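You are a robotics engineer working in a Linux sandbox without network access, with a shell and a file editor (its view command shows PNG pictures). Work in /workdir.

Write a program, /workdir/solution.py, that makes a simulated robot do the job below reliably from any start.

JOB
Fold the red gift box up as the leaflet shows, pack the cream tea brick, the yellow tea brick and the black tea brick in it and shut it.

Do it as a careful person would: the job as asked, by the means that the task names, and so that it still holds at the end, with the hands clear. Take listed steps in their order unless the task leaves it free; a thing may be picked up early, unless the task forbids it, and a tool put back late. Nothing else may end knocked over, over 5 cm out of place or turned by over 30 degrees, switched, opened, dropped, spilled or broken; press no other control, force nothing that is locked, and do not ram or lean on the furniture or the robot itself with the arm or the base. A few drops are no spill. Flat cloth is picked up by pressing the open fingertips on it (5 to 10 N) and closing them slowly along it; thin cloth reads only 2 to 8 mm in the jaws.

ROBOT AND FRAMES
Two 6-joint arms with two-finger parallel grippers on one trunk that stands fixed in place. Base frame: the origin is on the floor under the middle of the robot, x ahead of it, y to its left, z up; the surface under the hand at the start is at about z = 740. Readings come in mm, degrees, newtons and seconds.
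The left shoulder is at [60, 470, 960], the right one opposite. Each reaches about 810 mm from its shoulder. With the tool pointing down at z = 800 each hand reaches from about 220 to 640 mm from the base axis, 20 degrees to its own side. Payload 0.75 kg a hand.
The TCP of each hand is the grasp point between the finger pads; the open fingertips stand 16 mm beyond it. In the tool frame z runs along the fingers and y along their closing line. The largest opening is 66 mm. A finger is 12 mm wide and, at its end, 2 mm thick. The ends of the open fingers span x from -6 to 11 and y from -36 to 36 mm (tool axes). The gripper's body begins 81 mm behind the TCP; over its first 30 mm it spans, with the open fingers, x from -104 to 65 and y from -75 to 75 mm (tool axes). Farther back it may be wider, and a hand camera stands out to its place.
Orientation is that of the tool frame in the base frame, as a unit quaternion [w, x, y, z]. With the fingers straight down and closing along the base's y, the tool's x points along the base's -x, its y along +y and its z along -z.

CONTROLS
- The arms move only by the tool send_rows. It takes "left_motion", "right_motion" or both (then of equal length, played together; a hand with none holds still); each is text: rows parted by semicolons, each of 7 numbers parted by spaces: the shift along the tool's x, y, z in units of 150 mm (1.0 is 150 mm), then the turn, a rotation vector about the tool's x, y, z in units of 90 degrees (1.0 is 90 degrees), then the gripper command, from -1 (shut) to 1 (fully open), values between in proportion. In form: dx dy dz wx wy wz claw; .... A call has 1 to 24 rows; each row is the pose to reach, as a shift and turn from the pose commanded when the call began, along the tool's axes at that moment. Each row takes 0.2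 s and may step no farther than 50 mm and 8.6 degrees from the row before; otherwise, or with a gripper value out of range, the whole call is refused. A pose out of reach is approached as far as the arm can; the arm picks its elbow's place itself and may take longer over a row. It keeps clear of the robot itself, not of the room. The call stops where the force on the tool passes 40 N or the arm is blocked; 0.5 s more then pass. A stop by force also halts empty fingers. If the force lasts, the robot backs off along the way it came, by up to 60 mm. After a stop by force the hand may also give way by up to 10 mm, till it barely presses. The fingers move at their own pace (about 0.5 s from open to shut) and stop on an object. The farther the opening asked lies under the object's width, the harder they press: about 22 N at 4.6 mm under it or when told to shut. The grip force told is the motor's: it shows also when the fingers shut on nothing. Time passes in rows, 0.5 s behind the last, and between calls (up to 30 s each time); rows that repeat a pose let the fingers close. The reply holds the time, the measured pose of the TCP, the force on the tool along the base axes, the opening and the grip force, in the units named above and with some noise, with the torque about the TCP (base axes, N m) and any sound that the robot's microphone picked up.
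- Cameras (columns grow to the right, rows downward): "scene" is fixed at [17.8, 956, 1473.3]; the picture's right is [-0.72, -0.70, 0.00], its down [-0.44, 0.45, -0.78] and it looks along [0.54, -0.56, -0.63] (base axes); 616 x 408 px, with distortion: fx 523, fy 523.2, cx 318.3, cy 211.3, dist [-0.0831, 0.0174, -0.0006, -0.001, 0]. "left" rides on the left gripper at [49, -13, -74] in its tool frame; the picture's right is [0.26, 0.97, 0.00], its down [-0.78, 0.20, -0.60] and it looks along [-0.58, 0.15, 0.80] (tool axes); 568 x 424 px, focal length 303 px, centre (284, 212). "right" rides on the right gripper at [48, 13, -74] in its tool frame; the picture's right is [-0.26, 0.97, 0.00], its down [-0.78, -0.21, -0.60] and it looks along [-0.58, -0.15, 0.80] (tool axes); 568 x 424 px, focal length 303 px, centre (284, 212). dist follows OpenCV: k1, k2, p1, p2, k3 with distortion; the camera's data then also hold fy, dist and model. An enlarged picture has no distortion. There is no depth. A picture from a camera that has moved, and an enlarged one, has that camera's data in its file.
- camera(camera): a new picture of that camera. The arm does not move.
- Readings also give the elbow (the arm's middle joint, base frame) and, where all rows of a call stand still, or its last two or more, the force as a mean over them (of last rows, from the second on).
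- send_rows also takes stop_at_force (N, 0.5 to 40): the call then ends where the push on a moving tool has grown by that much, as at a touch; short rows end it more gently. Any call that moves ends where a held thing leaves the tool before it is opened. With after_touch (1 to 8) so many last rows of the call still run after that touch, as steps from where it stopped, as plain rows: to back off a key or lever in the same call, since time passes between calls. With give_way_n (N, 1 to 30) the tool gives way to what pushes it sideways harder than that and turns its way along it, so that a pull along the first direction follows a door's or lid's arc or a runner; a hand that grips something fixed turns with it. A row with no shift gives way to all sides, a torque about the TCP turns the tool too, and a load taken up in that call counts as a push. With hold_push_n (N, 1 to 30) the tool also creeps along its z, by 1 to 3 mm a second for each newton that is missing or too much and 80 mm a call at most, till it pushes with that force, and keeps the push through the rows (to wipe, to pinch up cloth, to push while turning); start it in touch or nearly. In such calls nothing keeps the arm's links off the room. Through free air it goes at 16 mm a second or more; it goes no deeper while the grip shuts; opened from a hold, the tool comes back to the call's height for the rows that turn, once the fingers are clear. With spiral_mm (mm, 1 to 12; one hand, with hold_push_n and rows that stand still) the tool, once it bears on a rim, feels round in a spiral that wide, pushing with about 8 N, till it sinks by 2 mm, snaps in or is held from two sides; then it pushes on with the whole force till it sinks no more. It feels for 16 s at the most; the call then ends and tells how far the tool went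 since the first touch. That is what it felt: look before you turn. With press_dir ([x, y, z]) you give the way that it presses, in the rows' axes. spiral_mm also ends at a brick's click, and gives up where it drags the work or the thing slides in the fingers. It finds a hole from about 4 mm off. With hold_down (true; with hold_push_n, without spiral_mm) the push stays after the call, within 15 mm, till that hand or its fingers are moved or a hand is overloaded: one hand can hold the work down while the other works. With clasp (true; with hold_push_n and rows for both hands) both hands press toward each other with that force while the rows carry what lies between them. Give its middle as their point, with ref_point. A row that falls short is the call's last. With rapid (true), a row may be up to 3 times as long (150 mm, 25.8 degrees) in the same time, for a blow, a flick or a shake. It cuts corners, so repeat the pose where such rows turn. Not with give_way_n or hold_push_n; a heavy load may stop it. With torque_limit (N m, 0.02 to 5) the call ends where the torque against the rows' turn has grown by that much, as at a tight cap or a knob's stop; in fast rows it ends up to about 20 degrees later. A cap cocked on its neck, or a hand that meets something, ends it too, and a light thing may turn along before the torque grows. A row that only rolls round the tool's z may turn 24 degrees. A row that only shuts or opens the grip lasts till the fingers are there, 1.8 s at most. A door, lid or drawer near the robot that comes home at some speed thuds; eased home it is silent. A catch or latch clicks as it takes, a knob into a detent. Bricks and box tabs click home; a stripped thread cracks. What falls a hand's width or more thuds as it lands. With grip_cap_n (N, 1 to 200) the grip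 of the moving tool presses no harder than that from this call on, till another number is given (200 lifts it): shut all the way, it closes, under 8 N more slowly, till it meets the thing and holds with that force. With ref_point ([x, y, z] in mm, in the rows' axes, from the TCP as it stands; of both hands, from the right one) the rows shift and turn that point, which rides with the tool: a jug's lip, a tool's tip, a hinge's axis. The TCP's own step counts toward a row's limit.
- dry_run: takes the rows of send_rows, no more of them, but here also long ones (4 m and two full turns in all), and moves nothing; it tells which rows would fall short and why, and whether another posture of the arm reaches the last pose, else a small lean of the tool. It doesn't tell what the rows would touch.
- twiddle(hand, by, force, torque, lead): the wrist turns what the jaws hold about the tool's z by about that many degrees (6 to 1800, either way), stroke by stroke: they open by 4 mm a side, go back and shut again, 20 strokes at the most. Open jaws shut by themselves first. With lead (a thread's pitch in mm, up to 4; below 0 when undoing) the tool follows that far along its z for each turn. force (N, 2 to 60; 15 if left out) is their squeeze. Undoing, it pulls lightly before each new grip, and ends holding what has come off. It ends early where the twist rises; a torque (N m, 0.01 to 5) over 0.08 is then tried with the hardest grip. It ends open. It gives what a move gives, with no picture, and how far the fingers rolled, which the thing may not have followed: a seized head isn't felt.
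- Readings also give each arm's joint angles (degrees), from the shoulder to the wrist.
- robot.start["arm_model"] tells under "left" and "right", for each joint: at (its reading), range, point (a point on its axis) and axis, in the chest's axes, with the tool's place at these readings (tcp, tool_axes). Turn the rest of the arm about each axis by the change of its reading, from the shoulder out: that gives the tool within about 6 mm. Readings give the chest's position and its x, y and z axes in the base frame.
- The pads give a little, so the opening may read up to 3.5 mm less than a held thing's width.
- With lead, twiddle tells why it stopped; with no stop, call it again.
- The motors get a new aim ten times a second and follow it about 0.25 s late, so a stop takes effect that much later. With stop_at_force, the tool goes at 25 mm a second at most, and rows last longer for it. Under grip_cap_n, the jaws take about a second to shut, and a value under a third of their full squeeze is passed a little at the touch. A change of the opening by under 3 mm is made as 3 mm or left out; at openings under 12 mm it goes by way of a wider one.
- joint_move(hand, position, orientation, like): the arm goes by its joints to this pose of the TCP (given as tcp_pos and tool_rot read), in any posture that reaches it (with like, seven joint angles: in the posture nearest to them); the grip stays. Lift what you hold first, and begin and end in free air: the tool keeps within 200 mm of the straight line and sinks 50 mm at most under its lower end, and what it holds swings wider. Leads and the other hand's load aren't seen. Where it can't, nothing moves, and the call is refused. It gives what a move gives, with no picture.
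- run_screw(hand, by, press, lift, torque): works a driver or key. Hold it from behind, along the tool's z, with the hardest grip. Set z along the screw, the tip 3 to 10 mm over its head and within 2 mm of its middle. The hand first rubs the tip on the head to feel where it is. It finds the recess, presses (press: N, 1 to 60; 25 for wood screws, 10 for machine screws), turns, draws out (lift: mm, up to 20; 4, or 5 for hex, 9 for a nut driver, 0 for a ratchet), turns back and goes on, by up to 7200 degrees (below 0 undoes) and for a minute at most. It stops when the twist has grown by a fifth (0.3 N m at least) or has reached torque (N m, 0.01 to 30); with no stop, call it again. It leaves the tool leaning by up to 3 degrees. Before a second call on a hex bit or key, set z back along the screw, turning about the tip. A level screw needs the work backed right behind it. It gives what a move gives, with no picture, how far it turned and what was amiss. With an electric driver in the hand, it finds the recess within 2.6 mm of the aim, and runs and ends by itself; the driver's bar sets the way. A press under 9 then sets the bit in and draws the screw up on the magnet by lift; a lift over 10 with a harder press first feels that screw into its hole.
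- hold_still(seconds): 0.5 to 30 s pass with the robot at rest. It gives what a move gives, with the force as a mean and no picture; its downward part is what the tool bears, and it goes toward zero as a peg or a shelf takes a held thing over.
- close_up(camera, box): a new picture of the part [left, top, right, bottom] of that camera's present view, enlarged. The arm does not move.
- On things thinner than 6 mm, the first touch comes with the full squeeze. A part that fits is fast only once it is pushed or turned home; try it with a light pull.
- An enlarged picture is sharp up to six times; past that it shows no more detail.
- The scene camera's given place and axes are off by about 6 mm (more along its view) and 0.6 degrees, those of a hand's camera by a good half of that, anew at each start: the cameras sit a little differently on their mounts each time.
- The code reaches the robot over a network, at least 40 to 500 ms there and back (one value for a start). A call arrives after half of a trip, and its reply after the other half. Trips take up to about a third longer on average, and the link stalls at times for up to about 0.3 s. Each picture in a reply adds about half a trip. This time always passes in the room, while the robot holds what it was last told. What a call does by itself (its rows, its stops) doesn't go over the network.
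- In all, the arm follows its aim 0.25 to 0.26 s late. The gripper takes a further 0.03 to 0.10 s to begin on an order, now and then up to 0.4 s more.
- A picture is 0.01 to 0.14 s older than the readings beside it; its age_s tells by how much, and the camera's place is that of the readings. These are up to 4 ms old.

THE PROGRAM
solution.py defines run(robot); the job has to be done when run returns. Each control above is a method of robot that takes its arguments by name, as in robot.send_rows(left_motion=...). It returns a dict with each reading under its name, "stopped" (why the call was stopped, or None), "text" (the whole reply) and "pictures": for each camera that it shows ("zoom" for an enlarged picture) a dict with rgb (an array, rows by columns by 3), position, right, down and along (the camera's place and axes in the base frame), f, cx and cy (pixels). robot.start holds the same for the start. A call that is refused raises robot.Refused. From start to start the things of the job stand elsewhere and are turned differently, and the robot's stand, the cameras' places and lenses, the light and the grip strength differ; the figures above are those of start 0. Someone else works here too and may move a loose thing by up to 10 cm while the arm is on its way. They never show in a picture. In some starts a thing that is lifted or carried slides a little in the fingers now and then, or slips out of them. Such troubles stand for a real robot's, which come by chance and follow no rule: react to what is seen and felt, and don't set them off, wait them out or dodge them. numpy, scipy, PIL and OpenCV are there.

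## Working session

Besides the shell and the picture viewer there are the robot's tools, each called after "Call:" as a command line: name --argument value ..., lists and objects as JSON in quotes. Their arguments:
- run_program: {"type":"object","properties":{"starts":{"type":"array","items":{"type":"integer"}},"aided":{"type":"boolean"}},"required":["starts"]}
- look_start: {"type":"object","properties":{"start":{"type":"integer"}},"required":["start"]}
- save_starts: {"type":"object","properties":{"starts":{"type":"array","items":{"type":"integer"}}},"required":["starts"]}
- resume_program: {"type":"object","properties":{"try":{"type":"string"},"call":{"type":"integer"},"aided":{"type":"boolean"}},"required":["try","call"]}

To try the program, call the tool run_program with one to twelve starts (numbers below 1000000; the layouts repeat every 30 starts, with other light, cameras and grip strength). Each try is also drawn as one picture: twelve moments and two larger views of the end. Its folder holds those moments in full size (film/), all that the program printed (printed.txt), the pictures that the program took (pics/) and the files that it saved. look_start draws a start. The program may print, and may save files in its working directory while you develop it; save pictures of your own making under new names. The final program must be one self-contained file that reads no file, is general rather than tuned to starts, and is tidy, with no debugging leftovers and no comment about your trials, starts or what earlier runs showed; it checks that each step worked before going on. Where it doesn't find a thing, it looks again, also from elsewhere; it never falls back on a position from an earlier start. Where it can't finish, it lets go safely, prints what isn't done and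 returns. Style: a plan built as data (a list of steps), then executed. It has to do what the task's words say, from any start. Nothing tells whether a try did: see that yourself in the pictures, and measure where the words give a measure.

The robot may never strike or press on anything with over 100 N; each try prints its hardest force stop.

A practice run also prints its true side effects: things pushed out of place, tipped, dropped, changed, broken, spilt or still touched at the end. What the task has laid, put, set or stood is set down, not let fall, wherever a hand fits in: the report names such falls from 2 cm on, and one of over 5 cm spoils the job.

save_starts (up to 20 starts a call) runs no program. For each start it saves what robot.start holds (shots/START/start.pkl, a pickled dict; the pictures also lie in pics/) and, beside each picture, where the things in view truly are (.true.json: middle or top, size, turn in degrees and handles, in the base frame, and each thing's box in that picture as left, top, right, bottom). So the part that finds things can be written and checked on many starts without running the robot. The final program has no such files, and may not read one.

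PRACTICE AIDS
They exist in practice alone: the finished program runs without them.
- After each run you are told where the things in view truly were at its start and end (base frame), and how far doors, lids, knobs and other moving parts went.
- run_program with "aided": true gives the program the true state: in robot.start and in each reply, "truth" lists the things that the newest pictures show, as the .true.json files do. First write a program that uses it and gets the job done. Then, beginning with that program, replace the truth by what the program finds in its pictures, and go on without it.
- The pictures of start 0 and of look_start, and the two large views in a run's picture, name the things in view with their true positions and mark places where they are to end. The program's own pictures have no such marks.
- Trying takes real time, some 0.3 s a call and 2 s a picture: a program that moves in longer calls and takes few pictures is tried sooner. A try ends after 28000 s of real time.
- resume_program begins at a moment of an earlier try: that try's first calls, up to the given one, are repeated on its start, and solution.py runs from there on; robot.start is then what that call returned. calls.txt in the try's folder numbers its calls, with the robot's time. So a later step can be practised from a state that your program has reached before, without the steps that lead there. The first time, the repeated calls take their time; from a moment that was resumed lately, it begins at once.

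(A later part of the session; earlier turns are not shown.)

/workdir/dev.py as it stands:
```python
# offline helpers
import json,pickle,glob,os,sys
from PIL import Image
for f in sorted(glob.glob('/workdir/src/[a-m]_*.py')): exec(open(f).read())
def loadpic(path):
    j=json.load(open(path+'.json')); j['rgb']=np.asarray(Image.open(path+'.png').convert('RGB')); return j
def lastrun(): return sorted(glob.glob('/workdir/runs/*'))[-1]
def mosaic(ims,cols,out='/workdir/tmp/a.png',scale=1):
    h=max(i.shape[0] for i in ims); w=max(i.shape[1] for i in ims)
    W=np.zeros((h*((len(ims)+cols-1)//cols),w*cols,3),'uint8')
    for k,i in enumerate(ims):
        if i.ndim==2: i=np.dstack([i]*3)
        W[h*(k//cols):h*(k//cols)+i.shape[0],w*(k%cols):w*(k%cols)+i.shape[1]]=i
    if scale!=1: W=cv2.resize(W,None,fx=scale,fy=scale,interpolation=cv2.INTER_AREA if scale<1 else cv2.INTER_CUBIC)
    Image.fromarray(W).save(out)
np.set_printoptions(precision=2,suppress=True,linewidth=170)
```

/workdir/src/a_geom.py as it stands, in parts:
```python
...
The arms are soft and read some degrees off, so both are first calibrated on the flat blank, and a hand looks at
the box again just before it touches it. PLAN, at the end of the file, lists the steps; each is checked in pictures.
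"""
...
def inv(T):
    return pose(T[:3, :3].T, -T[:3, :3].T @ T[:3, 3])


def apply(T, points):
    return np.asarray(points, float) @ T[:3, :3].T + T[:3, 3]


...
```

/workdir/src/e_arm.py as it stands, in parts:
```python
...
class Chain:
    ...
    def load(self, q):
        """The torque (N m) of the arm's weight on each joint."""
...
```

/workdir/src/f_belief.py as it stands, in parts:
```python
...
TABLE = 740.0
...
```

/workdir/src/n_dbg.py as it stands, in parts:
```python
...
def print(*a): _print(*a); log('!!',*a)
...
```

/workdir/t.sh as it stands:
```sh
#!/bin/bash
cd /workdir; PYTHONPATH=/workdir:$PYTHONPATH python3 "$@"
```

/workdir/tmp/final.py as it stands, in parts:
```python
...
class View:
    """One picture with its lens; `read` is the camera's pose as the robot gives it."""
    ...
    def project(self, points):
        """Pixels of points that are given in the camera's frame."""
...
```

```bash
cd /workdir; cat runs/109_start27/log.txt runs/109_start28/log.txt; cat runs/109_start27/printed.txt | head; awk '/== 1 /,/== 4 /' runs/109_start27/trace.txt | cut -c1-150 | head -120
```

```text
   [6] allows<face<calibrate ['every row is in reach']
   [9] allows<face<calibrate ['every row is in reach']
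   [12] allows<face<calibrate ['every row is in reach']
   [15] allows<face<calibrate ['every row is in reach']
   [18] allows<face<calibrate ['every row is in reach']
   [22] allows<face<calibrate ['every row is in reach']
   [25] allows<face<calibrate ['every row is in reach']
   [28] allows<face<calibrate ['every row is in reach']
   [31] allows<face<calibrate ['every row is in reach']
   [34] allows<face<calibrate ['every row is in reach']
0 find the blank [38 56s/36s] box [447. 195.] 44 err [-1.3  3.5  0.4] 0.3 
   [40] allows<face<look_over ['every row is in reach']
   [44] allows<face<look_over ['every row is in reach']
   [48] allows<face<look_over ['every row is in reach']
   [52] allows<face<look_over ['every row is in reach']
   [56] allows<face<look_over ['every row is in reach']
   [60] allows<face<look_over ['every row is in reach']
   [64] allows<face<look_over ['every row is in reach']
   [68] allows<face<look_over ['every row is in reach']
   [72] allows<face<look_over ['every row is in reach']
   [76] allows<face<look_over ['every row is in reach']
   [80] allows<face<look_over ['every row is in reach']
   [84] allows<can_travel<carrying_plan ['every row is in reach']
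1 lay the first brick aside [96 136s/100s] box [447. 195.] 44 err [-1.3  3.5  0.4] 0.3 
   [98] allows<can_travel<carrying_plan ['every row is in reach']
2 lay the second brick aside [110 154s/111s] box [447. 195.] 44 err [-1.3  3.5  0.4] 0.3 
   [113] allows<can_travel<draw_near ['every row is in reach']
   [122] allows<face<look_over ['every row is in reach']
   [126] allows<face<look_over ['every row is in reach']
   [130] allows<face<look_over ['every row is in reach']
   [134] allows<face<look_over ['every row is in reach']
   [138] allows<can_travel<carrying_plan ['every row is in reach']
3 lay the third brick aside [150 220s/150s] box [447. 195.] 44 err [-1.3  3.5  0.4] 0.3 
   [169] allows<face<tour ['every row is in reach']
   [173] allows<face<tour ['every row is in reach']
   [177] allows<face<tour ['every row is in reach']
   [180] allows<face<tour ['every row is in reach']
   [185] allows<face<calibrate ['every row is in reach']
   [188] allows<face<calibrate ['every row is in reach']
   [191] allows<face<calibrate ['every row is in reach']
   [194] allows<face<calibrate ['every row is in reach']
   [197] allows<face<calibrate ['every row is in reach']
   [201] allows<face<calibrate ['every row is in reach']
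   [204] allows<face<calibrate ['every row is in reach']
   [207] allows<face<calibrate ['every row is in reach']
   [210] allows<face<calibrate ['every row is in reach']
   [213] allows<face<calibrate ['every row is in reach']
4 calibrate the arms at the work place [216 328s/222s] box [384.  -1.] -87 err [ 0.9  3.5 -0.7] 0.5 
   [6] allows<face<calibrate ['every row is in reach']
   [9] allows<face<calibrate ['every row is in reach']
   [12] allows<face<calibrate ['every row is in reach']
   [15] allows<face<calibrate ["left hand would fall short: row 5, 6 (row 5: the arm would meet the robot's body; short by 4.0 mm and 4.0 degrees; another posture of the arm reaches the last pose)"]
   [16] allows<face<calibrate ['every row is in reach']
   [19] allows<face<calibrate ['every row is in reach']
   [23] allows<face<calibrate ['every row is in reach']
   [27] allows<face<calibrate ['every row is in reach']
   [30] allows<face<calibrate ['every row is in reach']
   [33] allows<face<calibrate ['every row is in reach']
   [36] allows<face<calibrate ['every row is in reach']
0 find the blank [40 68s/43s] box [270. 234.] 33 err [ 0.1 -2.8  2. ] -0.3 
   [42] allows<face<look_over ['every row is in reach']
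   [46] allows<face<look_over ['every row is in reach']
   [50] allows<face<look_over ['every row is in reach']
   [54] allows<face<look_over ['every row is in reach']
   [58] allows<can_travel<carrying_plan ['every row is in reach']
1 lay the first brick aside [70 109s/75s] box [270. 234.] 33 err [ 0.1 -2.8  2. ] -0.3 
   [72] allows<can_travel<carrying_plan ['every row is in reach']
2 lay the second brick aside [84 131s/90s] box [270. 234.] 33 err [ 0.1 -2.8  2. ] -0.3 
   [86] allows<can_travel<carrying_plan ['right hand would fall short: row 8, 9, 10, 11, 12, 13 (row 8: joint 6 at its end (1 is at the shoulder); short by 19.0 mm and 132.0 degrees; another posture of the arm reaches the last pose)']
   [87] allows<can_travel<carrying_plan ['right hand would fall short: row 7, 8, 9, 10, 11, 12, 13 (row 7: joint 6 at its end (1 is at the shoulder); short by 22.0 mm and 150.0 degrees; another posture of the arm reaches the last pose)']
   [88] allows<can_travel<carrying_plan ['every row is in reach']
3 lay the third brick aside [100 155s/106s] box [270. 234.] 33 err [ 0.1 -2.8  2. ] -0.3 
   [119] allows<face<tour ['every row is in reach']
   [123] allows<face<tour ['every row is in reach']
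   [127] allows<face<tour ['every row is in reach']
   [130] allows<face<tour ['every row is in reach']
   [151] allows<face<tour ['every row is in reach']
   [154] allows<face<tour ['every row is in reach']
   [158] allows<face<tour ['every row is in reach']
   [161] allows<face<tour ['every row is in reach']
   [166] allows<face<calibrate ['every row is in reach']
   [169] allows<face<calibrate ['every row is in reach']
   [172] allows<face<calibrate ['every row is in reach']
   [175] allows<face<calibrate ['every row is in reach']
   [178] allows<face<calibrate ['every row is in reach']
   [182] allows<face<calibrate ['every row is in reach']
   [185] allows<face<calibrate ['every row is in reach']
   [188] allows<face<calibrate ['every row is in reach']
   [191] allows<face<calibrate ['every row is in reach']
   [194] allows<face<calibrate ['every row is in reach']
4 calibrate the arms at the work place [197 327s/207s] box [372.   2.] -90 err [-0.1 -2.1  0.4] -0.1 
== 1 lay the first brick aside
39 56s send<swing<stow l[80 238 257] lag[-1 0 -3] w65.9 F[4 -4 0 0] | 
40 56s allows<face<look_over | 
41 59s send<swing<face r[-306 -202 209] lag[-1 1 1] w65.9 F[-15 -1 -5 0] | 
42 59s spot<look_over<find_brick | 
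   spot black [ 442. -106.] err [-0.5  4. ] 0
43 62s send<swing<stow l[80 238 257] lag[-1 0 -3] w65.9 F[3 -4 0 0] | 
44 62s allows<face<look_over | 
45 64s send<swing<face r[-207 -244 216] lag[1 1 -0] w65.9 F[-24 2 -7 0] | 
46 64s spot<look_over<find_brick | 
   spot black [ 443. -106.] err [1. 4.] 0
47 67s send<swing<stow l[79 238 257] lag[-1 0 -3] w65.9 F[3 -3 0 0] | 
48 67s allows<face<look_over | 
49 70s send<swing<face r[-405 -285 210] lag[-2 -1 -0] w65.9 F[13 -3 2 0] | 
50 70s spot<look_over<find_brick | 
   spot 
51 73s send<swing<stow l[79 238 257] lag[-1 0 -4] w65.9 F[3 -3 -1 0] | 
52 73s allows<face<look_over | 
53 76s send<swing<face r[-261 -74 210] lag[0 1 0] w65.9 F[-20 -6 -6 0] | 
54 76s spot<look_over<find_brick | 
   spot black [ 443. -106.] err [1.  4.5] 0; cream [212.  68.] err [-1.   2.5] 0
55 78s send<swing<stow l[79 238 258] lag[-1 0 -4] w65.9 F[1 -2 0 0] | 
56 78s allows<face<look_over | 
57 81s send<swing<face r[-307 -200 209] lag[0 0 1] w65.9 F[16 1 2 0] | 
58 81s spot<look_over<find_brick | 
   spot black [ 442. -106.] err [0.  3.5] 0
59 83s send<swing<stow l[79 238 258] lag[0 0 -4] w65.9 F[1 -2 0 0] | 
60 83s allows<face<look_over | 
61 86s send<swing<face r[-207 -244 215] lag[1 1 1] w65.9 F[-24 2 -6 0] | 
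62 86s spot<look_over<find_brick | 
   spot black [ 443. -106.] err [1. 4.] 0
63 88s send<swing<stow l[79 238 258] lag[0 0 -4] w65.9 F[2 -2 0 0] | 
64 88s allows<face<look_over | 
65 92s send<swing<face r[-407 -286 210] lag[0 0 0] w65.9 F[13 -2 2 0] | 
66 92s spot<look_over<find_brick | 
   spot 
67 94s send<swing<stow l[79 238 258] lag[0 0 -5] w65.9 F[0 -1 0 0] | 
68 94s allows<face<look_over | 
69 98s send<swing<face r[-262 -72 210] lag[1 -2 -0] w65.9 F[-14 -5 -4 0] | 
70 98s spot<look_over<find_brick | 
   spot black [ 443. -106.] err [1. 4.] 0; cream [212.  68.] err [-0.5  2.5] 0
71 100s send<swing<stow l[79 238 258] lag[0 0 -5] w65.9 F[1 -1 0 0] | 
72 100s allows<face<look_over | 
73 103s send<swing<face r[-259 -357 211] lag[2 0 -1] w65.9 F[-20 6 -6 0] | 
74 103s spot<look_over<find_brick | 
   spot black [ 442. -106.] err [-0.5  3.5] 0
75 105s send<swing<stow l[79 238 258] lag[0 0 -5] w65.9 F[1 0 0 0] | 
76 105s allows<face<look_over | 
77 108s send<swing<face r[-182 -128 226] lag[0 1 -1] w65.9 F[4 0 -2 0] | 
78 108s spot<look_over<find_brick | 
   spot 
79 110s send<swing<stow l[79 238 259] lag[0 0 -5] w65.9 F[1 -1 0 0] | 
80 110s allows<face<look_over | 
81 114s send<swing<face r[-438 -149 208] lag[-1 -1 2] w65.9 F[12 2 1 0] | 
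82 114s spot<look_over<find_brick | 
   spot yellow [ 270. -177.] err [-0.5  2. ] 0; black [ 441. -107.] err [-1.  3.] 0
83 116s send<swing<stow l[79 238 259] lag[0 0 -5] w65.9 F[0 -1 0 0] | 
84 116s allows<can_travel<carrying_plan | 
85 121s send<swing<travel r[-385 -143 101] lag[-1 0 -1] w65.9 F[2 1 4 0] | 
86 122s send<travel<pick r[-386 -144 54] lag[1 1 -1] w65.9 F[3 0 5 0] | 
87 122s spot<pick<move_brick | 
   spot yellow [ 271. -176.] err [-0.1  2.9] 1
88 124s send<pick<move_brick r[-387 -143 24] lag[2 0 2] w54.1 F[-1 -1 5 0] | 
89 125s send<pick<move_brick r[-384 -142 7] lag[0 0 1] w54.1 F[3 1 3 0] | 
90 127s send<pick<move_brick r[-385 -143 6] lag[0 0 2] w43.4 F[-1 0 6 16] | 
91 130s send<carry<move_brick r[-295 -366 37] lag[2 -3 1] w43.4 F[-14 5 2 16] | 
92 132s send<lower<move_brick r[-295 -369 6] lag[2 -1 2] w43.4 F[0 1 6 16] | 
93 133s send<let_loose<move_brick r[-295 -369 5] lag[2 -1 3] w51.4 F[0 1 2 0] | 
94 134s send<let_loose<move_brick r[-294 -370 62] lag[0 0 1] w65.9 F[-2 1 -6 0] | 
95 134s spot<let_loose<move_brick | 
   spot yellow [ 492. -276.] err [0.5 4.5] 0
96 136s send<rise<let_loose r[-296 -369 100] lag[2 0 0] w65.9 F[-1 1 -6 0] | 
== 2 lay the second brick aside
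97 137s send<swing<stow l[79 238 259] lag[0 0 -6] w65.9 F[1 0 -1 0] | 
98 137s allows<can_travel<carrying_plan | 
99 140s send<swing<travel r[-215 -210 97] lag[0 -1 3] w65.9 F[-18 -1 0 0] | 
100 141s send<travel<pick r[-215 -210 52] lag[0 -2 1] w65.9 F[3 0 4 0] | 
101 141s spot<pick<move_brick | 
   spot black [ 443. -107.] err [0.5 3.3] 0
102 143s send<pick<move_brick r[-213 -210 25] lag[0 -2 1] w54.1 F[3 1 4 0] | 
103 144s send<pick<move_brick r[-214 -211 8] lag[1 -2 0] w54.1 F[3 0 4 0] | 
104 146s send<pick<move_brick r[-214 -211 6] lag[1 -1 2] w43.4 F[2 0 6 15] | 
105 149s send<carry<move_brick r[-406 -258 36] lag[-1 0 3] w43.4 F[11 -1 -6 16] | 
106 150s send<lower<move_brick r[-408 -258 6] lag[1 0 2] w43.4 F[2 -1 11 16] | 
107 151s send<let_loose<move_brick r[-409 -258 4] lag[1 0 4] w51.4 F[-1 1 3 0] | 
108 153s send<let_loose<move_brick r[-408 -258 60] lag[0 0 3] w65.9 F[-1 1 -7 0] | 
109 153s spot<let_loose<move_brick | 
   spot black [ 334. -274.] err [-0.5  3.5] 0
110 154s send<rise<let_loose r[-410 -258 96] lag[2 0 4] w65.9 F[-2 0 -7 0] | 
== 3 lay the third brick aside
111 155s send<swing<stow l[79 238 259] lag[0 0 -6] w65.9 F[-1 -1 0 0] | 
112 159s send<swing<stow r[-508 -364 250] lag[0 1 4] w65.9 F[1 1 -7 0] | 
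113 159s allows<can_travel<draw_near | 
114 164s send<swing<travel l[-106 92 164] lag[-150 -19 -64] w0.0 F[-1 11 0 23] | 
115 167s send<swing<travel l[-254 74 102] lag[-2 -1 -2] w0.0 F[2 11 2 24] | 
116 169s send<travel<draw_near l[-256 74 30] lag[0 0 -0] w0.0 F[2 11 5 24] | 
117 172s send<draw_near<drag_brick l[-256 -48 23] lag[2 1 -5] w0.0 F[0 20 18 24] | 
118 174s send<withdraw<draw_near l[-230 -57 48] lag[-1 0 1] w0.0 F[0 2 -7 24] | 
119 175s send<rise<draw_near l[-229 -58 97] lag[-3 2 3] w0.0 F[0 2 -7 24] | 
120 179s send<swing<stow l[26 98 236] lag[53 140 17] w65.9 F[ 5 -13 3 0] | 
121 182s send<swing<stow l[79 238 252] lag[0 1 2] w65.9 F[5 -9 3 0] | 
122 182s allows<face<look_over | 
123 185s send<swing<face r[-308 -202 209] lag[1 1 1] w65.9 F[-14 -1 -4 0] | 
124 185s spot<look_over<find_brick | 
   spot yellow [ 493. -275.] err [1. 5.] 1; cream [299. -16.] err [0. 3.] 0
125 187s send<swing<stow l[79 239 251] lag[0 0 2] w65.9 F[4 -7 2 0] | 
126 187s allows<face<look_over | 
127 188s send<swing<face r[-307 -202 209] lag[0 1 1] w65.9 F[-11 -1 -2 0] | 
128 188s spot<look_over<find_brick | 
   spot yellow [ 493. -276.] err [1.  4.5] 1; cream [299. -16.] err [0. 3.] 0
129 191s send<swing<stow l[79 239 251] lag[0 -1 2] w65.9 F[4 -7 0 0] | 
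130 191s allows<face<look_over | 
131 193s send<swing<face r[-207 -242 215] lag[0 -1 1] w65.9 F[-25 1 -7 0] | 
132 193s spot<look_over<find_brick | 
   spot 
133 196s send<swing<stow l[79 239 251] lag[0 -1 2] w65.9 F[3 -6 -1 0] | 
134 196s allows<face<look_over | 
135 200s send<swing<face r[-406 -286 209] lag[0 0 1] w65.9 F[13 -2 0 0] | 
136 200s spot<look_over<find_brick | 
   spot black [ 334. -274.] err [-0.5  3.5] 0; yellow [ 492. -276.] err [-0.5  4.5] 0
```

View /workdir/runs/109_start27/film.png

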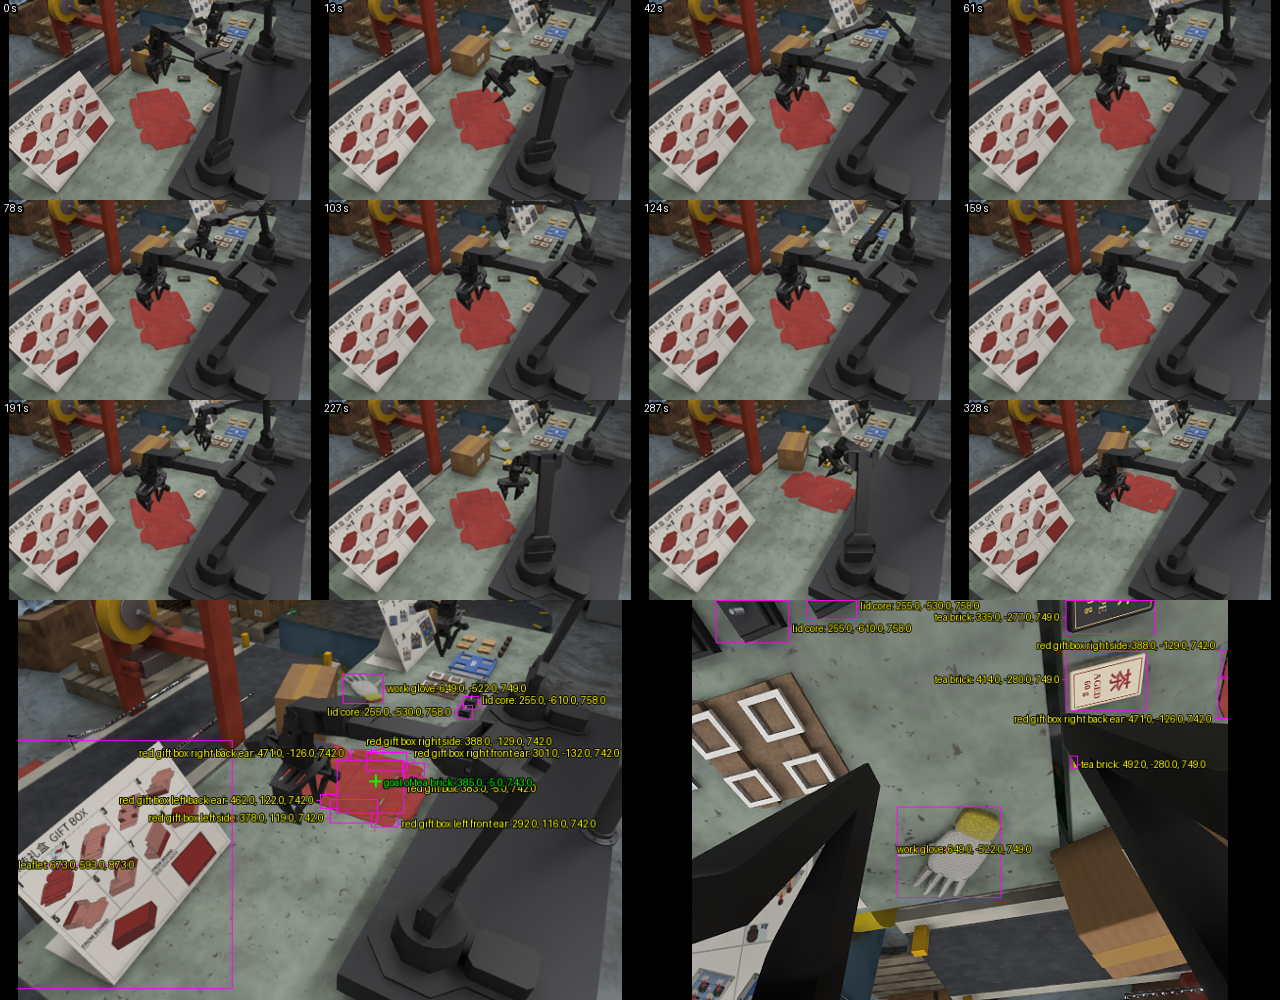

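```bash
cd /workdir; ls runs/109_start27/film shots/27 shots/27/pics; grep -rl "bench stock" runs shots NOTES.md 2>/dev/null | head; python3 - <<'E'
import json,glob
from collections import Counter
c=Counter()
for f in glob.glob('shots/*/pics/*.true.json'):
    j=json.load(open(f)); L=j if isinstance(j,list) else j.get('things',j)
    for t in L: c[t['name']]+=1
print(c)
for f in glob.glob('shots/27/pics/*.true.json'):
    j=json.load(open(f)); L=j if isinstance(j,list) else j.get('things',j)
    for t in L:
        if 'gift' not in t['name']: print(f[-22:],t)
E
```

```text
runs/109_start27/film:
00_0s.png
01_13s.png
02_42s.png
03_61s.png
04_78s.png
05_103s.png
06_124s.png
07_159s.png
08_191s.png
09_227s.png
10_287s.png
11_328s.png

shots/27:
pics
start.pkl

shots/27/pics:
000_left.json
000_left.png
000_left.true.json
000_right.json
000_right.png
000_right.true.json
000_scene.json
000_scene.png
000_scene.true.json
Counter({'tea brick': 270, 'red gift box': 90, 'red gift box inside': 90, 'red gift box back wall': 90, 'red gift box lid': 90, 'red gift box left side': 87, 'red gift box front wall': 84, 'red gift box right back ear': 84, 'red gift box right side': 81, 'red gift box wall top': 78, 'red gift box left back ear': 72, 'red gift box left front ear': 72, 'red gift box inner wall': 69, 'red gift box right front ear': 60, 'red gift box left lid wing': 39, 'red gift box right lid wing': 39, 'red gift box lid flap': 36, 'samples carton': 6, 'leaflet': 3})
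cs/000_scene.true.json {'name': 'tea brick', 'centre': [213.0, 66.0, 749.0], 'size': [44.0, 76.0, 18.0], 'yaw': -14.0, 'tilt': 0, 'foot_top_z': [740.0, 758.0], 'box': [394, 208, 420, 234]}
cs/000_scene.true.json {'name': 'tea brick', 'centre': [271.0, -179.0, 749.0], 'size': [44.0, 76.0, 18.0], 'yaw': 65.0, 'tilt': 0, 'foot_top_z': [740.0, 758.0], 'box': [404, 159, 426, 176]}
cs/000_scene.true.json {'name': 'tea brick', 'centre': [442.0, -110.0, 749.0], 'size': [44.0, 76.0, 18.0], 'yaw': -59.0, 'tilt': 0, 'foot_top_z': [740.0, 758.0], 'box': [344, 154, 370, 167]}
cs/000_right.true.json {'name': 'tea brick', 'centre': [213.0, 66.0, 749.0], 'size': [44.0, 76.0, 18.0], 'yaw': -14.0, 'tilt': 0, 'foot_top_z': [740.0, 758.0]}
cs/000_right.true.json {'name': 'tea brick', 'centre': [271.0, -179.0, 749.0], 'size': [44.0, 76.0, 18.0], 'yaw': 65.0, 'tilt': 0, 'foot_top_z': [740.0, 758.0], 'box': [150, 35, 198, 118]}
cs/000_right.true.json {'name': 'tea brick', 'centre': [442.0, -110.0, 749.0], 'size': [44.0, 76.0, 18.0], 'yaw': -59.0, 'tilt': 0, 'foot_top_z': [740.0, 758.0], 'box': [244, 167, 305, 224]}
ics/000_left.true.json {'name': 'tea brick', 'centre': [213.0, 66.0, 749.0], 'size': [44.0, 76.0, 18.0], 'yaw': -14.0, 'tilt': 0, 'foot_top_z': [740.0, 758.0]}
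ics/000_left.true.json {'name': 'tea brick', 'centre': [271.0, -179.0, 749.0], 'size': [44.0, 76.0, 18.0], 'yaw': 65.0, 'tilt': 0, 'foot_top_z': [740.0, 758.0]}
ics/000_left.true.json {'name': 'tea brick', 'centre': [442.0, -110.0, 749.0], 'size': [44.0, 76.0, 18.0], 'yaw': -59.0, 'tilt': 0, 'foot_top_z': [740.0, 758.0]}
```

```bash
cd /workdir; cat > tmp/df.py <<'E'
from dev import *
a=np.asarray(Image.open('runs/109_start27/film/00_0s.png').convert('RGB')); b=np.asarray(Image.open('runs/109_start27/film/11_328s.png').convert('RGB')); print(a.shape)
h,w=a.shape[:2]; crop=lambda i:i[0:int(h*.5),int(w*.38):int(w*.9)]
d=np.uint8(np.clip(np.abs(crop(a).astype(int)-crop(b))*4,0,255))
c=np.asarray(Image.open('runs/109_start27/film/07_159s.png').convert('RGB'))
mosaic([crop(a),crop(b),crop(c),d],2,scale=1400/(2*crop(a).shape[1]))
E
./t.sh tmp/df.py
```

```text
(400, 640, 3)
```

View /workdir/tmp/a.png

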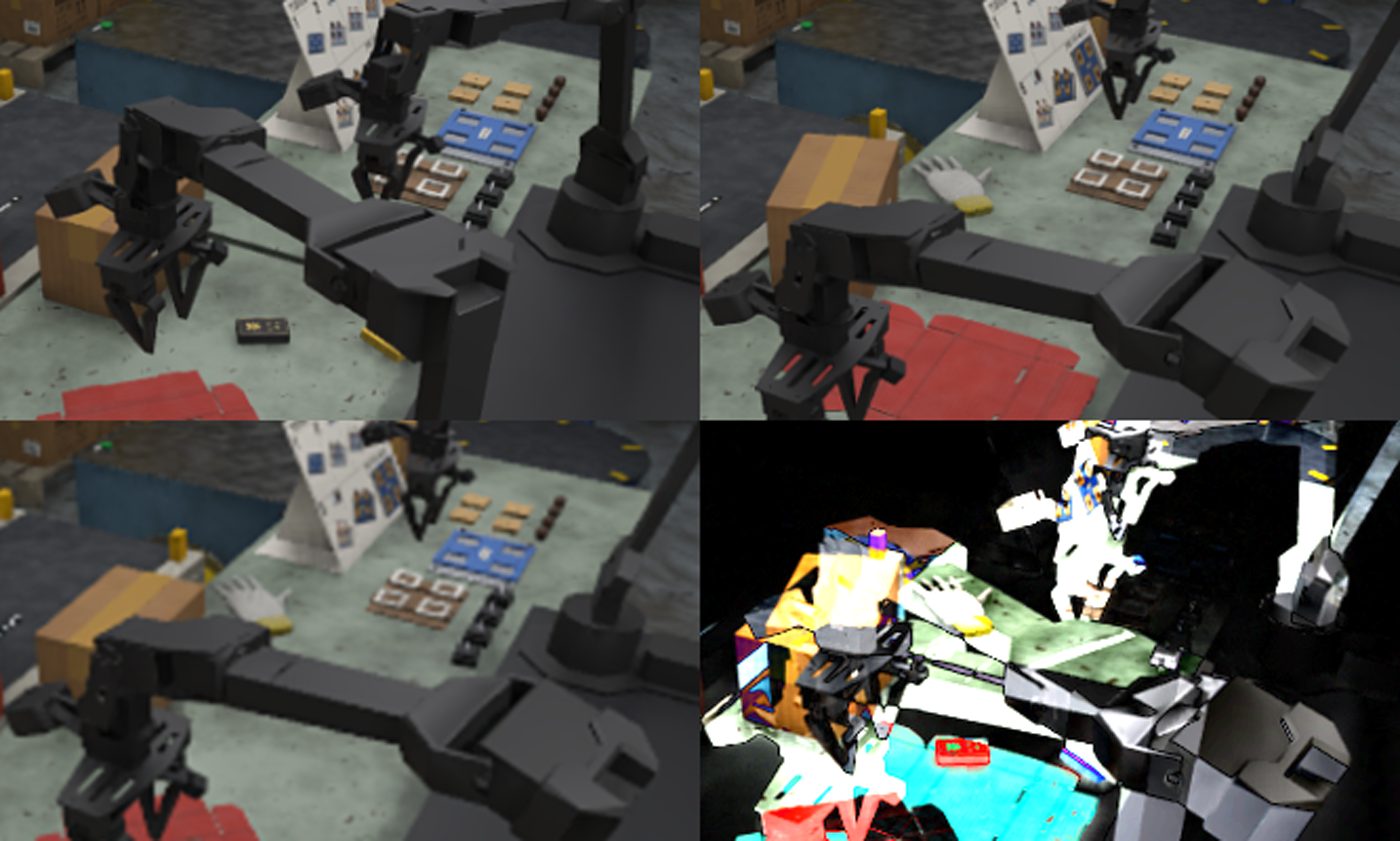

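```bash
cd /workdir; awk '/== 4 /,0' runs/109_start27/trace.txt | cut -c1-170 | head -32; cat src/b_box.py | sed -n 1,60p; ls runs/109_start27/ | head -80 | tr '\n' ' '
```

```text
== 4 calibrate the arms at the work place
151 224s send<swing<stow r[-506 -362 252] lag[-2 -1 2] w65.8 F[9 -5 2 0] | 
152 227s send<swing<travel l[-135 81 99] lag[0 -3 1] w48.0 F[2 10 2 0] | 
153 229s send<travel<approach l[-137 78 23] lag[1 0 -0] w48.0 F[-1 -3 4 0] | 
154 229s take_of_box<look<approach | 
   look l 100/120 [1.2 0.3 0.2] d0.003
155 231s send<pinch_ear<bring l[-135 78 10] lag[0 0 1] w40.0 F[0 1 3 0] | 
156 232s send<slide_in<pinch_ear l[-136 79 3] lag[0 -1 -1] w39.8 F[2 6 10 0] | 
157 233s send<slide_in<pinch_ear l[-132 79 3] lag[0 -1 0] w40.0 F[-1 -4 -7 0] | 
158 234s send<slide_in<pinch_ear l[-129 79 4] lag[0 -1 1] w40.0 F[-1 -5 -6 0] | 
159 235s send<slide_in<pinch_ear l[-123 78 4] lag[1 0 1] w40.0 F[-2 -8 -7 0] | x=450 y=192 z=742
160 237s send<pinch_ear<bring l[-119 79 1] lag[0 -1 -1] w40.0 F[-1 -8 -3 0] | x=452 y=194
161 238s send<pinch<pinch_ear l[-119 79 1] lag[-1 -1 -0] w38.6 F[0 -2 0 16] | 
162 243s send<bring l[-253 -53 2] lag[204 -2 -1] w39.7 F[-7 -20 -6 19] | x=449 y=12
163 247s send<bring l[-112 25 8] lag[62 -80 -7] w39.8 F[-1 5 -2 19] | x=409 y=-1 z=745 yaw=-36 tilt=2
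164 251s send<bring l[-46 -53 1] lag[-3 -2 -0] w39.8 F[1 18 7 19] | x=393 y=-9 z=742 yaw=-83 tilt=0
165 253s send<release<bring l[-126 80 1] lag[2 -2 -0] w43.2 F[-7 -5 7 0] | y=-11
166 254s send<withdraw<release l[-125 77 39] lag[1 1 2] w43.8 F[-1 -1 -6 0] | lbe=-2 x=389 z=763 yaw=-84 tilt=8
167 255s send<rise<bring l[-124 78 98] lag[0 0 2] w43.8 F[-1 -1 -7 0] | x=385 y=-2 z=798 yaw=-86 tilt=22
168 256s send<swing<stow r[420 -41 253] lag[0 3 1] w65.8 F[-1 6 0 0] | tilt=23
169 256s allows<face<tour | 
170 261s send<swing<face l[-81 20 204] lag[ 7 -13 20] w65.8 F[0 0 -7 0] | top=1 inner=1 lbe=0 x=383 y=-5 z=742 yaw=-88 tilt=0
171 262s send<swing<face l[-74 8 223] lag[0 -1 1] w65.8 F[-1 0 -6 0] | 
172 262s take_of_box<tour<survey | 
173 262s allows<face<tour | 
174 266s send<swing<face l[-181 -75 283] lag[0 -1 3] w65.8 F[9 8 4 0] | 
175 266s take_of_box<tour<survey | 
176 269s send<swing<stow l[-421 -40 254] lag[1 2 -1] w65.8 F[3 11 1 0] | 
177 269s allows<face<tour | 
178 272s send<swing<face r[73 8 221] lag[1 -1 2] w65.8 F[16 -13 -6 0] | 
179 272s take_of_box<tour<survey | 
180 272s allows<face<tour | 


# ---------------------------------------------------------------- the box
# Box frame: origin on the table under the floor's middle, U to the right side, V to the lid.

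CARD = 3.0
MID = CARD / 2


class Panel:
    """A flat piece of the blank; it turns upward about its crease, which is its outline's last edge."""

    def __init__(self, parent, outline, creases=()):
        self.parent = parent
        self.outline = np.array(outline, float)
        a, b = self.outline[-1], self.outline[0]
        self.pivot = np.r_[(a + b) / 2, MID]
        along = unit(np.r_[b - a, 0])
        out = np.cross(UP, along)
        self.out = out * np.sign(out[:2] @ (self.outline.mean(0) - a))
        self.axis = np.cross(self.out, UP)
        self.length = float(((self.outline - a) @ self.out[:2]).max())
        self.creases = set(creases) | {len(outline) - 1}

    def edges(self):
        """Each edge's start, its run, its outward normal and whether it is a crease."""
        ring = np.c_[self.outline, np.zeros(len(self.outline))]
        runs = np.roll(ring, -1, 0) - ring
        sense = np.sign(np.cross(ring, runs)[:, 2].sum())
        return [(a, run, sense * unit(np.cross(run, UP)), k in self.creases) for k, (a, run) in enumerate(zip(ring, runs))]


def both_halves(half):
    return half + [(-x, y) for x, y in reversed(half)]


def make_panels():
    panels = {
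        "floor": Panel(None, both_halves([(101.5, -61.5), (101.5, 61.5)]), (0, 1, 2)),
        "front": Panel("floor", both_halves([(102.2, -61.5), (102.2, -106.5)]), (1,)),
        "top": Panel("front", both_halves([(98.6, -106.5), (98.5, -113.3)]), (1,)),
        "inner": Panel("top", both_halves([(98.5, -113.3), (95.7, -156.8), (73, -156.8), (71.3, -159.8),
                                           (40.2, -159.8), (38.5, -156.8)])),
        "back": Panel("floor", both_halves([(101, 61.5), (101, 106.5)]), (1,)),
        "lid": Panel("back", both_halves([(97.3, 106.5), (97.3, 219.5)]), (0, 1, 2)),
        "flap": Panel("lid", both_halves([(91.6, 219.5), (80.5, 255.7)])),
    }
    for name, s in (("right", 1), ("left", -1)):
        def mirrored(points):
            return [(s * x, y) for x, y in points]
        panels[name + " side"] = Panel(
            "floor", mirrored([(101.5, -58.2), (146, -58.2), (146, 58.2), (101.5, 58.2)]), (0, 2))
        panels[name + " front ear"] = Panel(
            name + " side", mirrored([(104.6, -58.2), (104.6, -117.1), (134.4, -117.1), (144.2, -97.2), (144.2, -58.2)]))
        panels[name + " back ear"] = Panel(
            name + " side", mirrored([(104.6, 58.2), (104.6, 110), (134.4, 110), (144.2, 90.2), (144.2, 58.2)]))
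        panels[name + " wing"] = Panel(
            "lid", mirrored([(97.3, 112.6), (102.7, 112.8), (112.4, 119), (121.8, 131), (133.6, 152.3),
                             (133.6, 197.5), (97.3, 212.8)]))
    return panels
calls.txt ck_110.pkl ck_150.pkl ck_216.pkl ck_38.pkl ck_96.pkl film film.png log.txt ov_0008l.jpg ov_0011l.jpg ov_0014l.jpg ov_0017l.jpg ov_0020l.jpg ov_0024r.jpg ov_0027r.jpg ov_0030r.jpg ov_0033r.jpg ov_0036r.jpg ov_0154l.jpg ov_01820l.jpg ov_01821l.jpg ov_01822r.jpg ov_01823r.jpg ov_0187l.jpg ov_0190l.jpg ov_0193l.jpg ov_0196l.jpg ov_0199l.jpg ov_0203r.jpg ov_0206r.jpg ov_0209r.jpg ov_0212r.jpg ov_0215r.jpg pics printed.txt scene.pkl see_0001.pkl see_0008.pkl see_0011.pkl see_0014.pkl see_0017.pkl see_0020.pkl see_0024.pkl see_0027.pkl see_0030.pkl see_0033.pkl see_0036.pkl see_0154.pkl see_0187.pkl see_0190.pkl see_0193.pkl see_0196.pkl see_0199.pkl see_0203.pkl see_0206.pkl see_0209.pkl see_0212.pkl see_0215.pkl solution.py sur_0182.pkl trace.txt 
```

```bash
cd /workdir; ls runs/109_start27/pics | grep png | tr '\n' ' '; sed -n '148,185p' runs/109_start27/calls.txt | cut -c1-100; cat tmp/m1.py
```

```text
000_left.png 000_right.png 000_scene.png 001_scene.png 009_left.png 013_left.png 016_left.png 020_left.png 024_left.png 029_right.png 032_right.png 036_right.png 039_right.png 043_right.png 050_right.png 055_right.png 060_right.png 065_right.png 070_right.png 075_right.png 080_right.png 085_right.png 089_right.png 094_right.png 099_right.png 105_right.png 115_right.png 122_right.png 131_right.png 149_right.png 153_right.png 158_right.png 162_right.png 168_right.png 177_right.png 183_left.png 203_left.png 206_left.png 211_right.png 214_right.png 219_left.png 223_left.png 226_left.png 229_left.png 232_left.png 237_right.png 240_right.png 243_right.png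 246_right.png 250_right.png 148 218.3 s send_rows
149 218.4 s camera
150 219.7 s send_rows
151 224.0 s send_rows
152 227.0 s send_rows
153 228.7 s send_rows
154 228.8 s camera
155 231.2 s send_rows
156 232.0 s send_rows
157 233.1 s send_rows
158 233.9 s send_rows
159 234.9 s send_rows
160 236.9 s send_rows
161 238.0 s send_rows
162 242.6 s send_rows
163 247.4 s send_rows
164 251.3 s send_rows
165 252.7 s send_rows
166 253.9 s send_rows
167 255.2 s send_rows
168 256.2 s send_rows
169 256.3 s dry_run
170 261.0 s send_rows
171 262.4 s send_rows
172 262.5 s camera
173 262.7 s dry_run
174 265.7 s send_rows
175 265.9 s camera
176 268.6 s send_rows
177 268.7 s dry_run
178 272.3 s send_rows
179 272.4 s camera
180 272.6 s dry_run
181 275.6 s send_rows
182 275.7 s camera
183 277.5 s send_rows
184 280.1 s send_rows
185 280.3 s dry_run
from dev import *
d=sorted(glob.glob('/workdir/runs/'+sys.argv[1].replace('.','_start')+'*'))[0]
ims=[]
for n in sys.argv[2:]:
    for f in sorted(glob.glob(d+'/pics/%s_*.png'%n)):
        im=np.asarray(Image.open(f).convert('RGB')).copy(); cv2.putText(im,os.path.basename(f),(4,18),0,.6,(255,255,0),2); ims.append(im)
mosaic(ims,min(len(ims),2 if len(ims)<5 else 3),scale=1 if len(ims)<5 else .8)
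```

```bash
cd /workdir; cat > tmp/df.py <<'E'
from dev import *
d='runs/109_start27/'
ims=[]
for f in ['film/07_159s','film/08_191s','film/09_227s','film/10_287s']:
    a=np.asarray(Image.open(d+f+'.png').convert('RGB')); ims.append(cv2.resize(a[40:240,200:480],None,fx=2,fy=2))
for f in ['149_right','162_right','177_right','183_left','203_left']:
    im=np.asarray(Image.open(d+'pics/'+f+'.png').convert('RGB')).copy(); cv2.putText(im,f,(4,18),0,.6,(255,255,0),2); ims.append(im)
mosaic(ims,3,scale=.85)
E
./t.sh tmp/df.py
```

```text
(no output)
```

View /workdir/tmp/a.png

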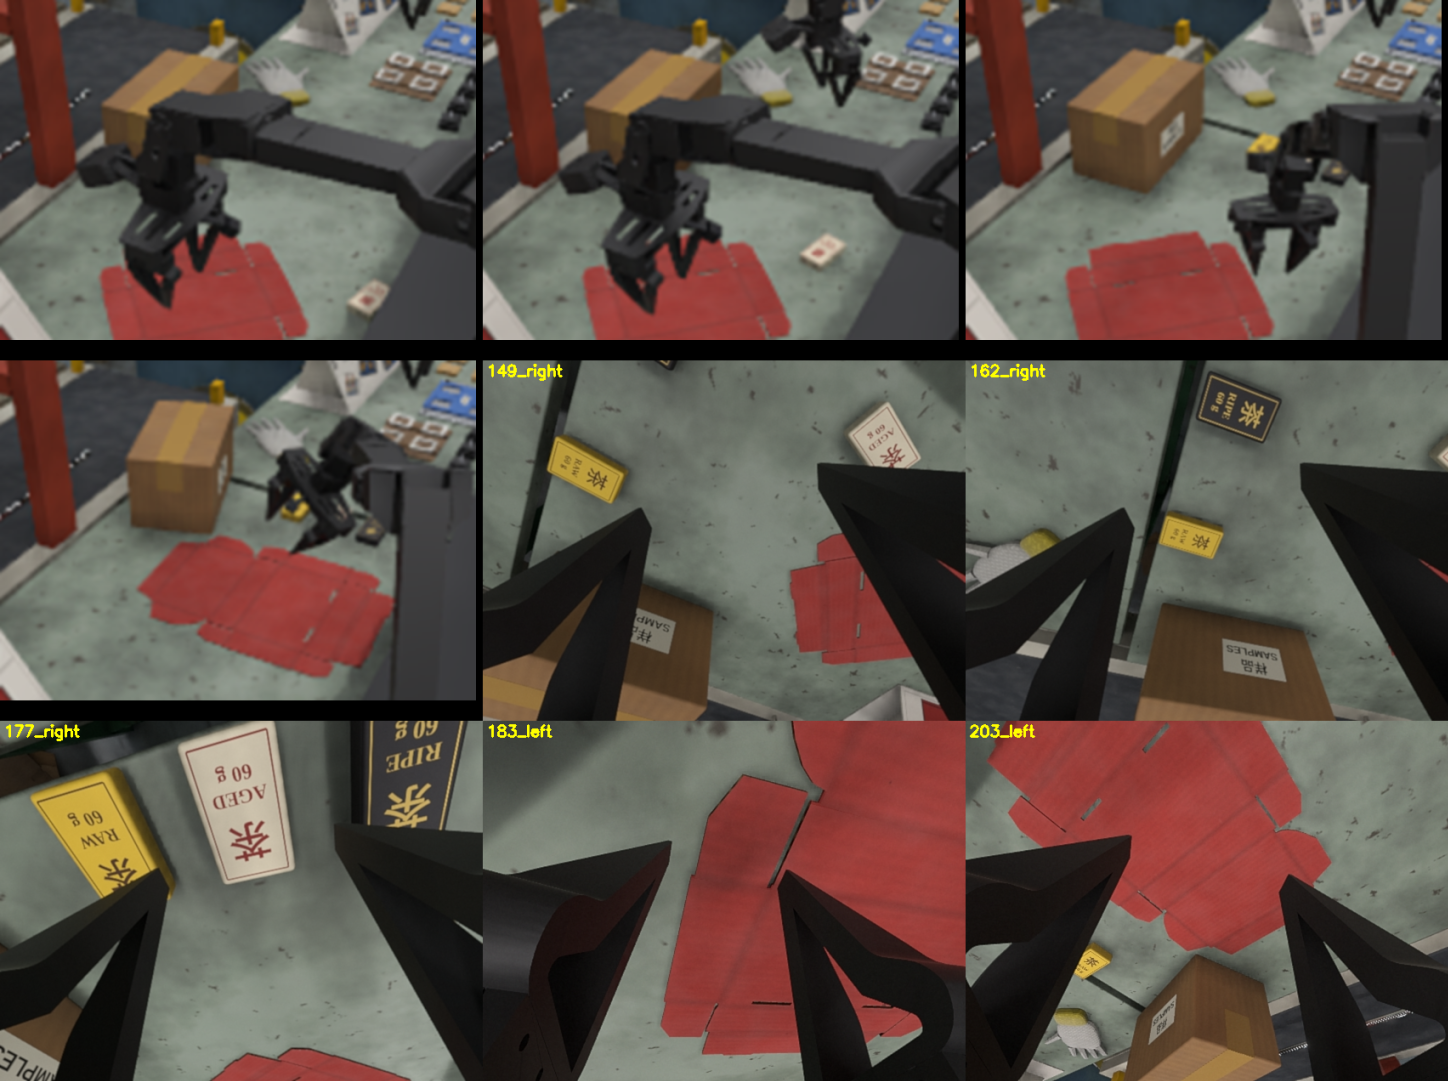

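```bash
cd /workdir; cat > tmp/ct.py <<'E'
from dev import *
for f in sorted(glob.glob('shots/*/pics/000_scene.true.json')):
    j=json.load(open(f)); L=j if isinstance(j,list) else j.get('things',j)
    for t in L:
        if t['name'] in('samples carton','leaflet'): print(f[:9],t)
ims=[]
for s in range(30):
    st=pickle.load(open('shots/%d/start.pkl'%s,'rb')); v=View('scene',st['pictures']['scene'])
    xs=np.arange(800,480,-1.5); ys=np.arange(40,-320,-1.5)
    G=np.array([[(x,y,TABLE) for y in ys] for x in xs]); u=v.project(apply(inv(v.read),G.reshape(-1,3))).reshape(len(xs),len(ys),2).astype('float32')
    im=cv2.remap(np.ascontiguousarray(v.rgb),u[...,0],u[...,1],cv2.INTER_CUBIC); im=np.uint8(255*np.clip(im/np.percentile(im,99),0,1)**.8)
    for x in (600,700): cv2.line(im,(0,int((800-x)/1.5)),(240,int((800-x)/1.5)),(0,255,255),1)
    for y in (-100,-175): cv2.line(im,(int((40-y)/1.5),0),(int((40-y)/1.5),240),(0,255,255),1)
    cv2.putText(im,str(s),(4,18),0,.6,(255,255,0),2); ims.append(im)
mosaic(ims,6)
E
./t.sh tmp/ct.py
```

```text
shots/24/ {'name': 'samples carton', 'centre': [705.0, -360.0, 815.0], 'size': [250.0, 160.0, 150.0], 'yaw': -87.0, 'tilt': 0, 'foot_top_z': [740.0, 890.0], 'box': [429, 165, 543, 273]}
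shots/8/p {'name': 'leaflet', 'centre': [727.0, 520.0, 873.0], 'size': [420.0, 193.0, 265.0], 'yaw': -83.0, 'tilt': 0, 'foot_top_z': [740.0, 1005.0], 'box': [77, 120, 256, 295]}
shots/9/p {'name': 'samples carton', 'centre': [755.0, -310.0, 815.0], 'size': [250.0, 160.0, 150.0], 'yaw': -87.0, 'tilt': 0, 'foot_top_z': [740.0, 890.0], 'box': [254, 24, 331, 115]}
```

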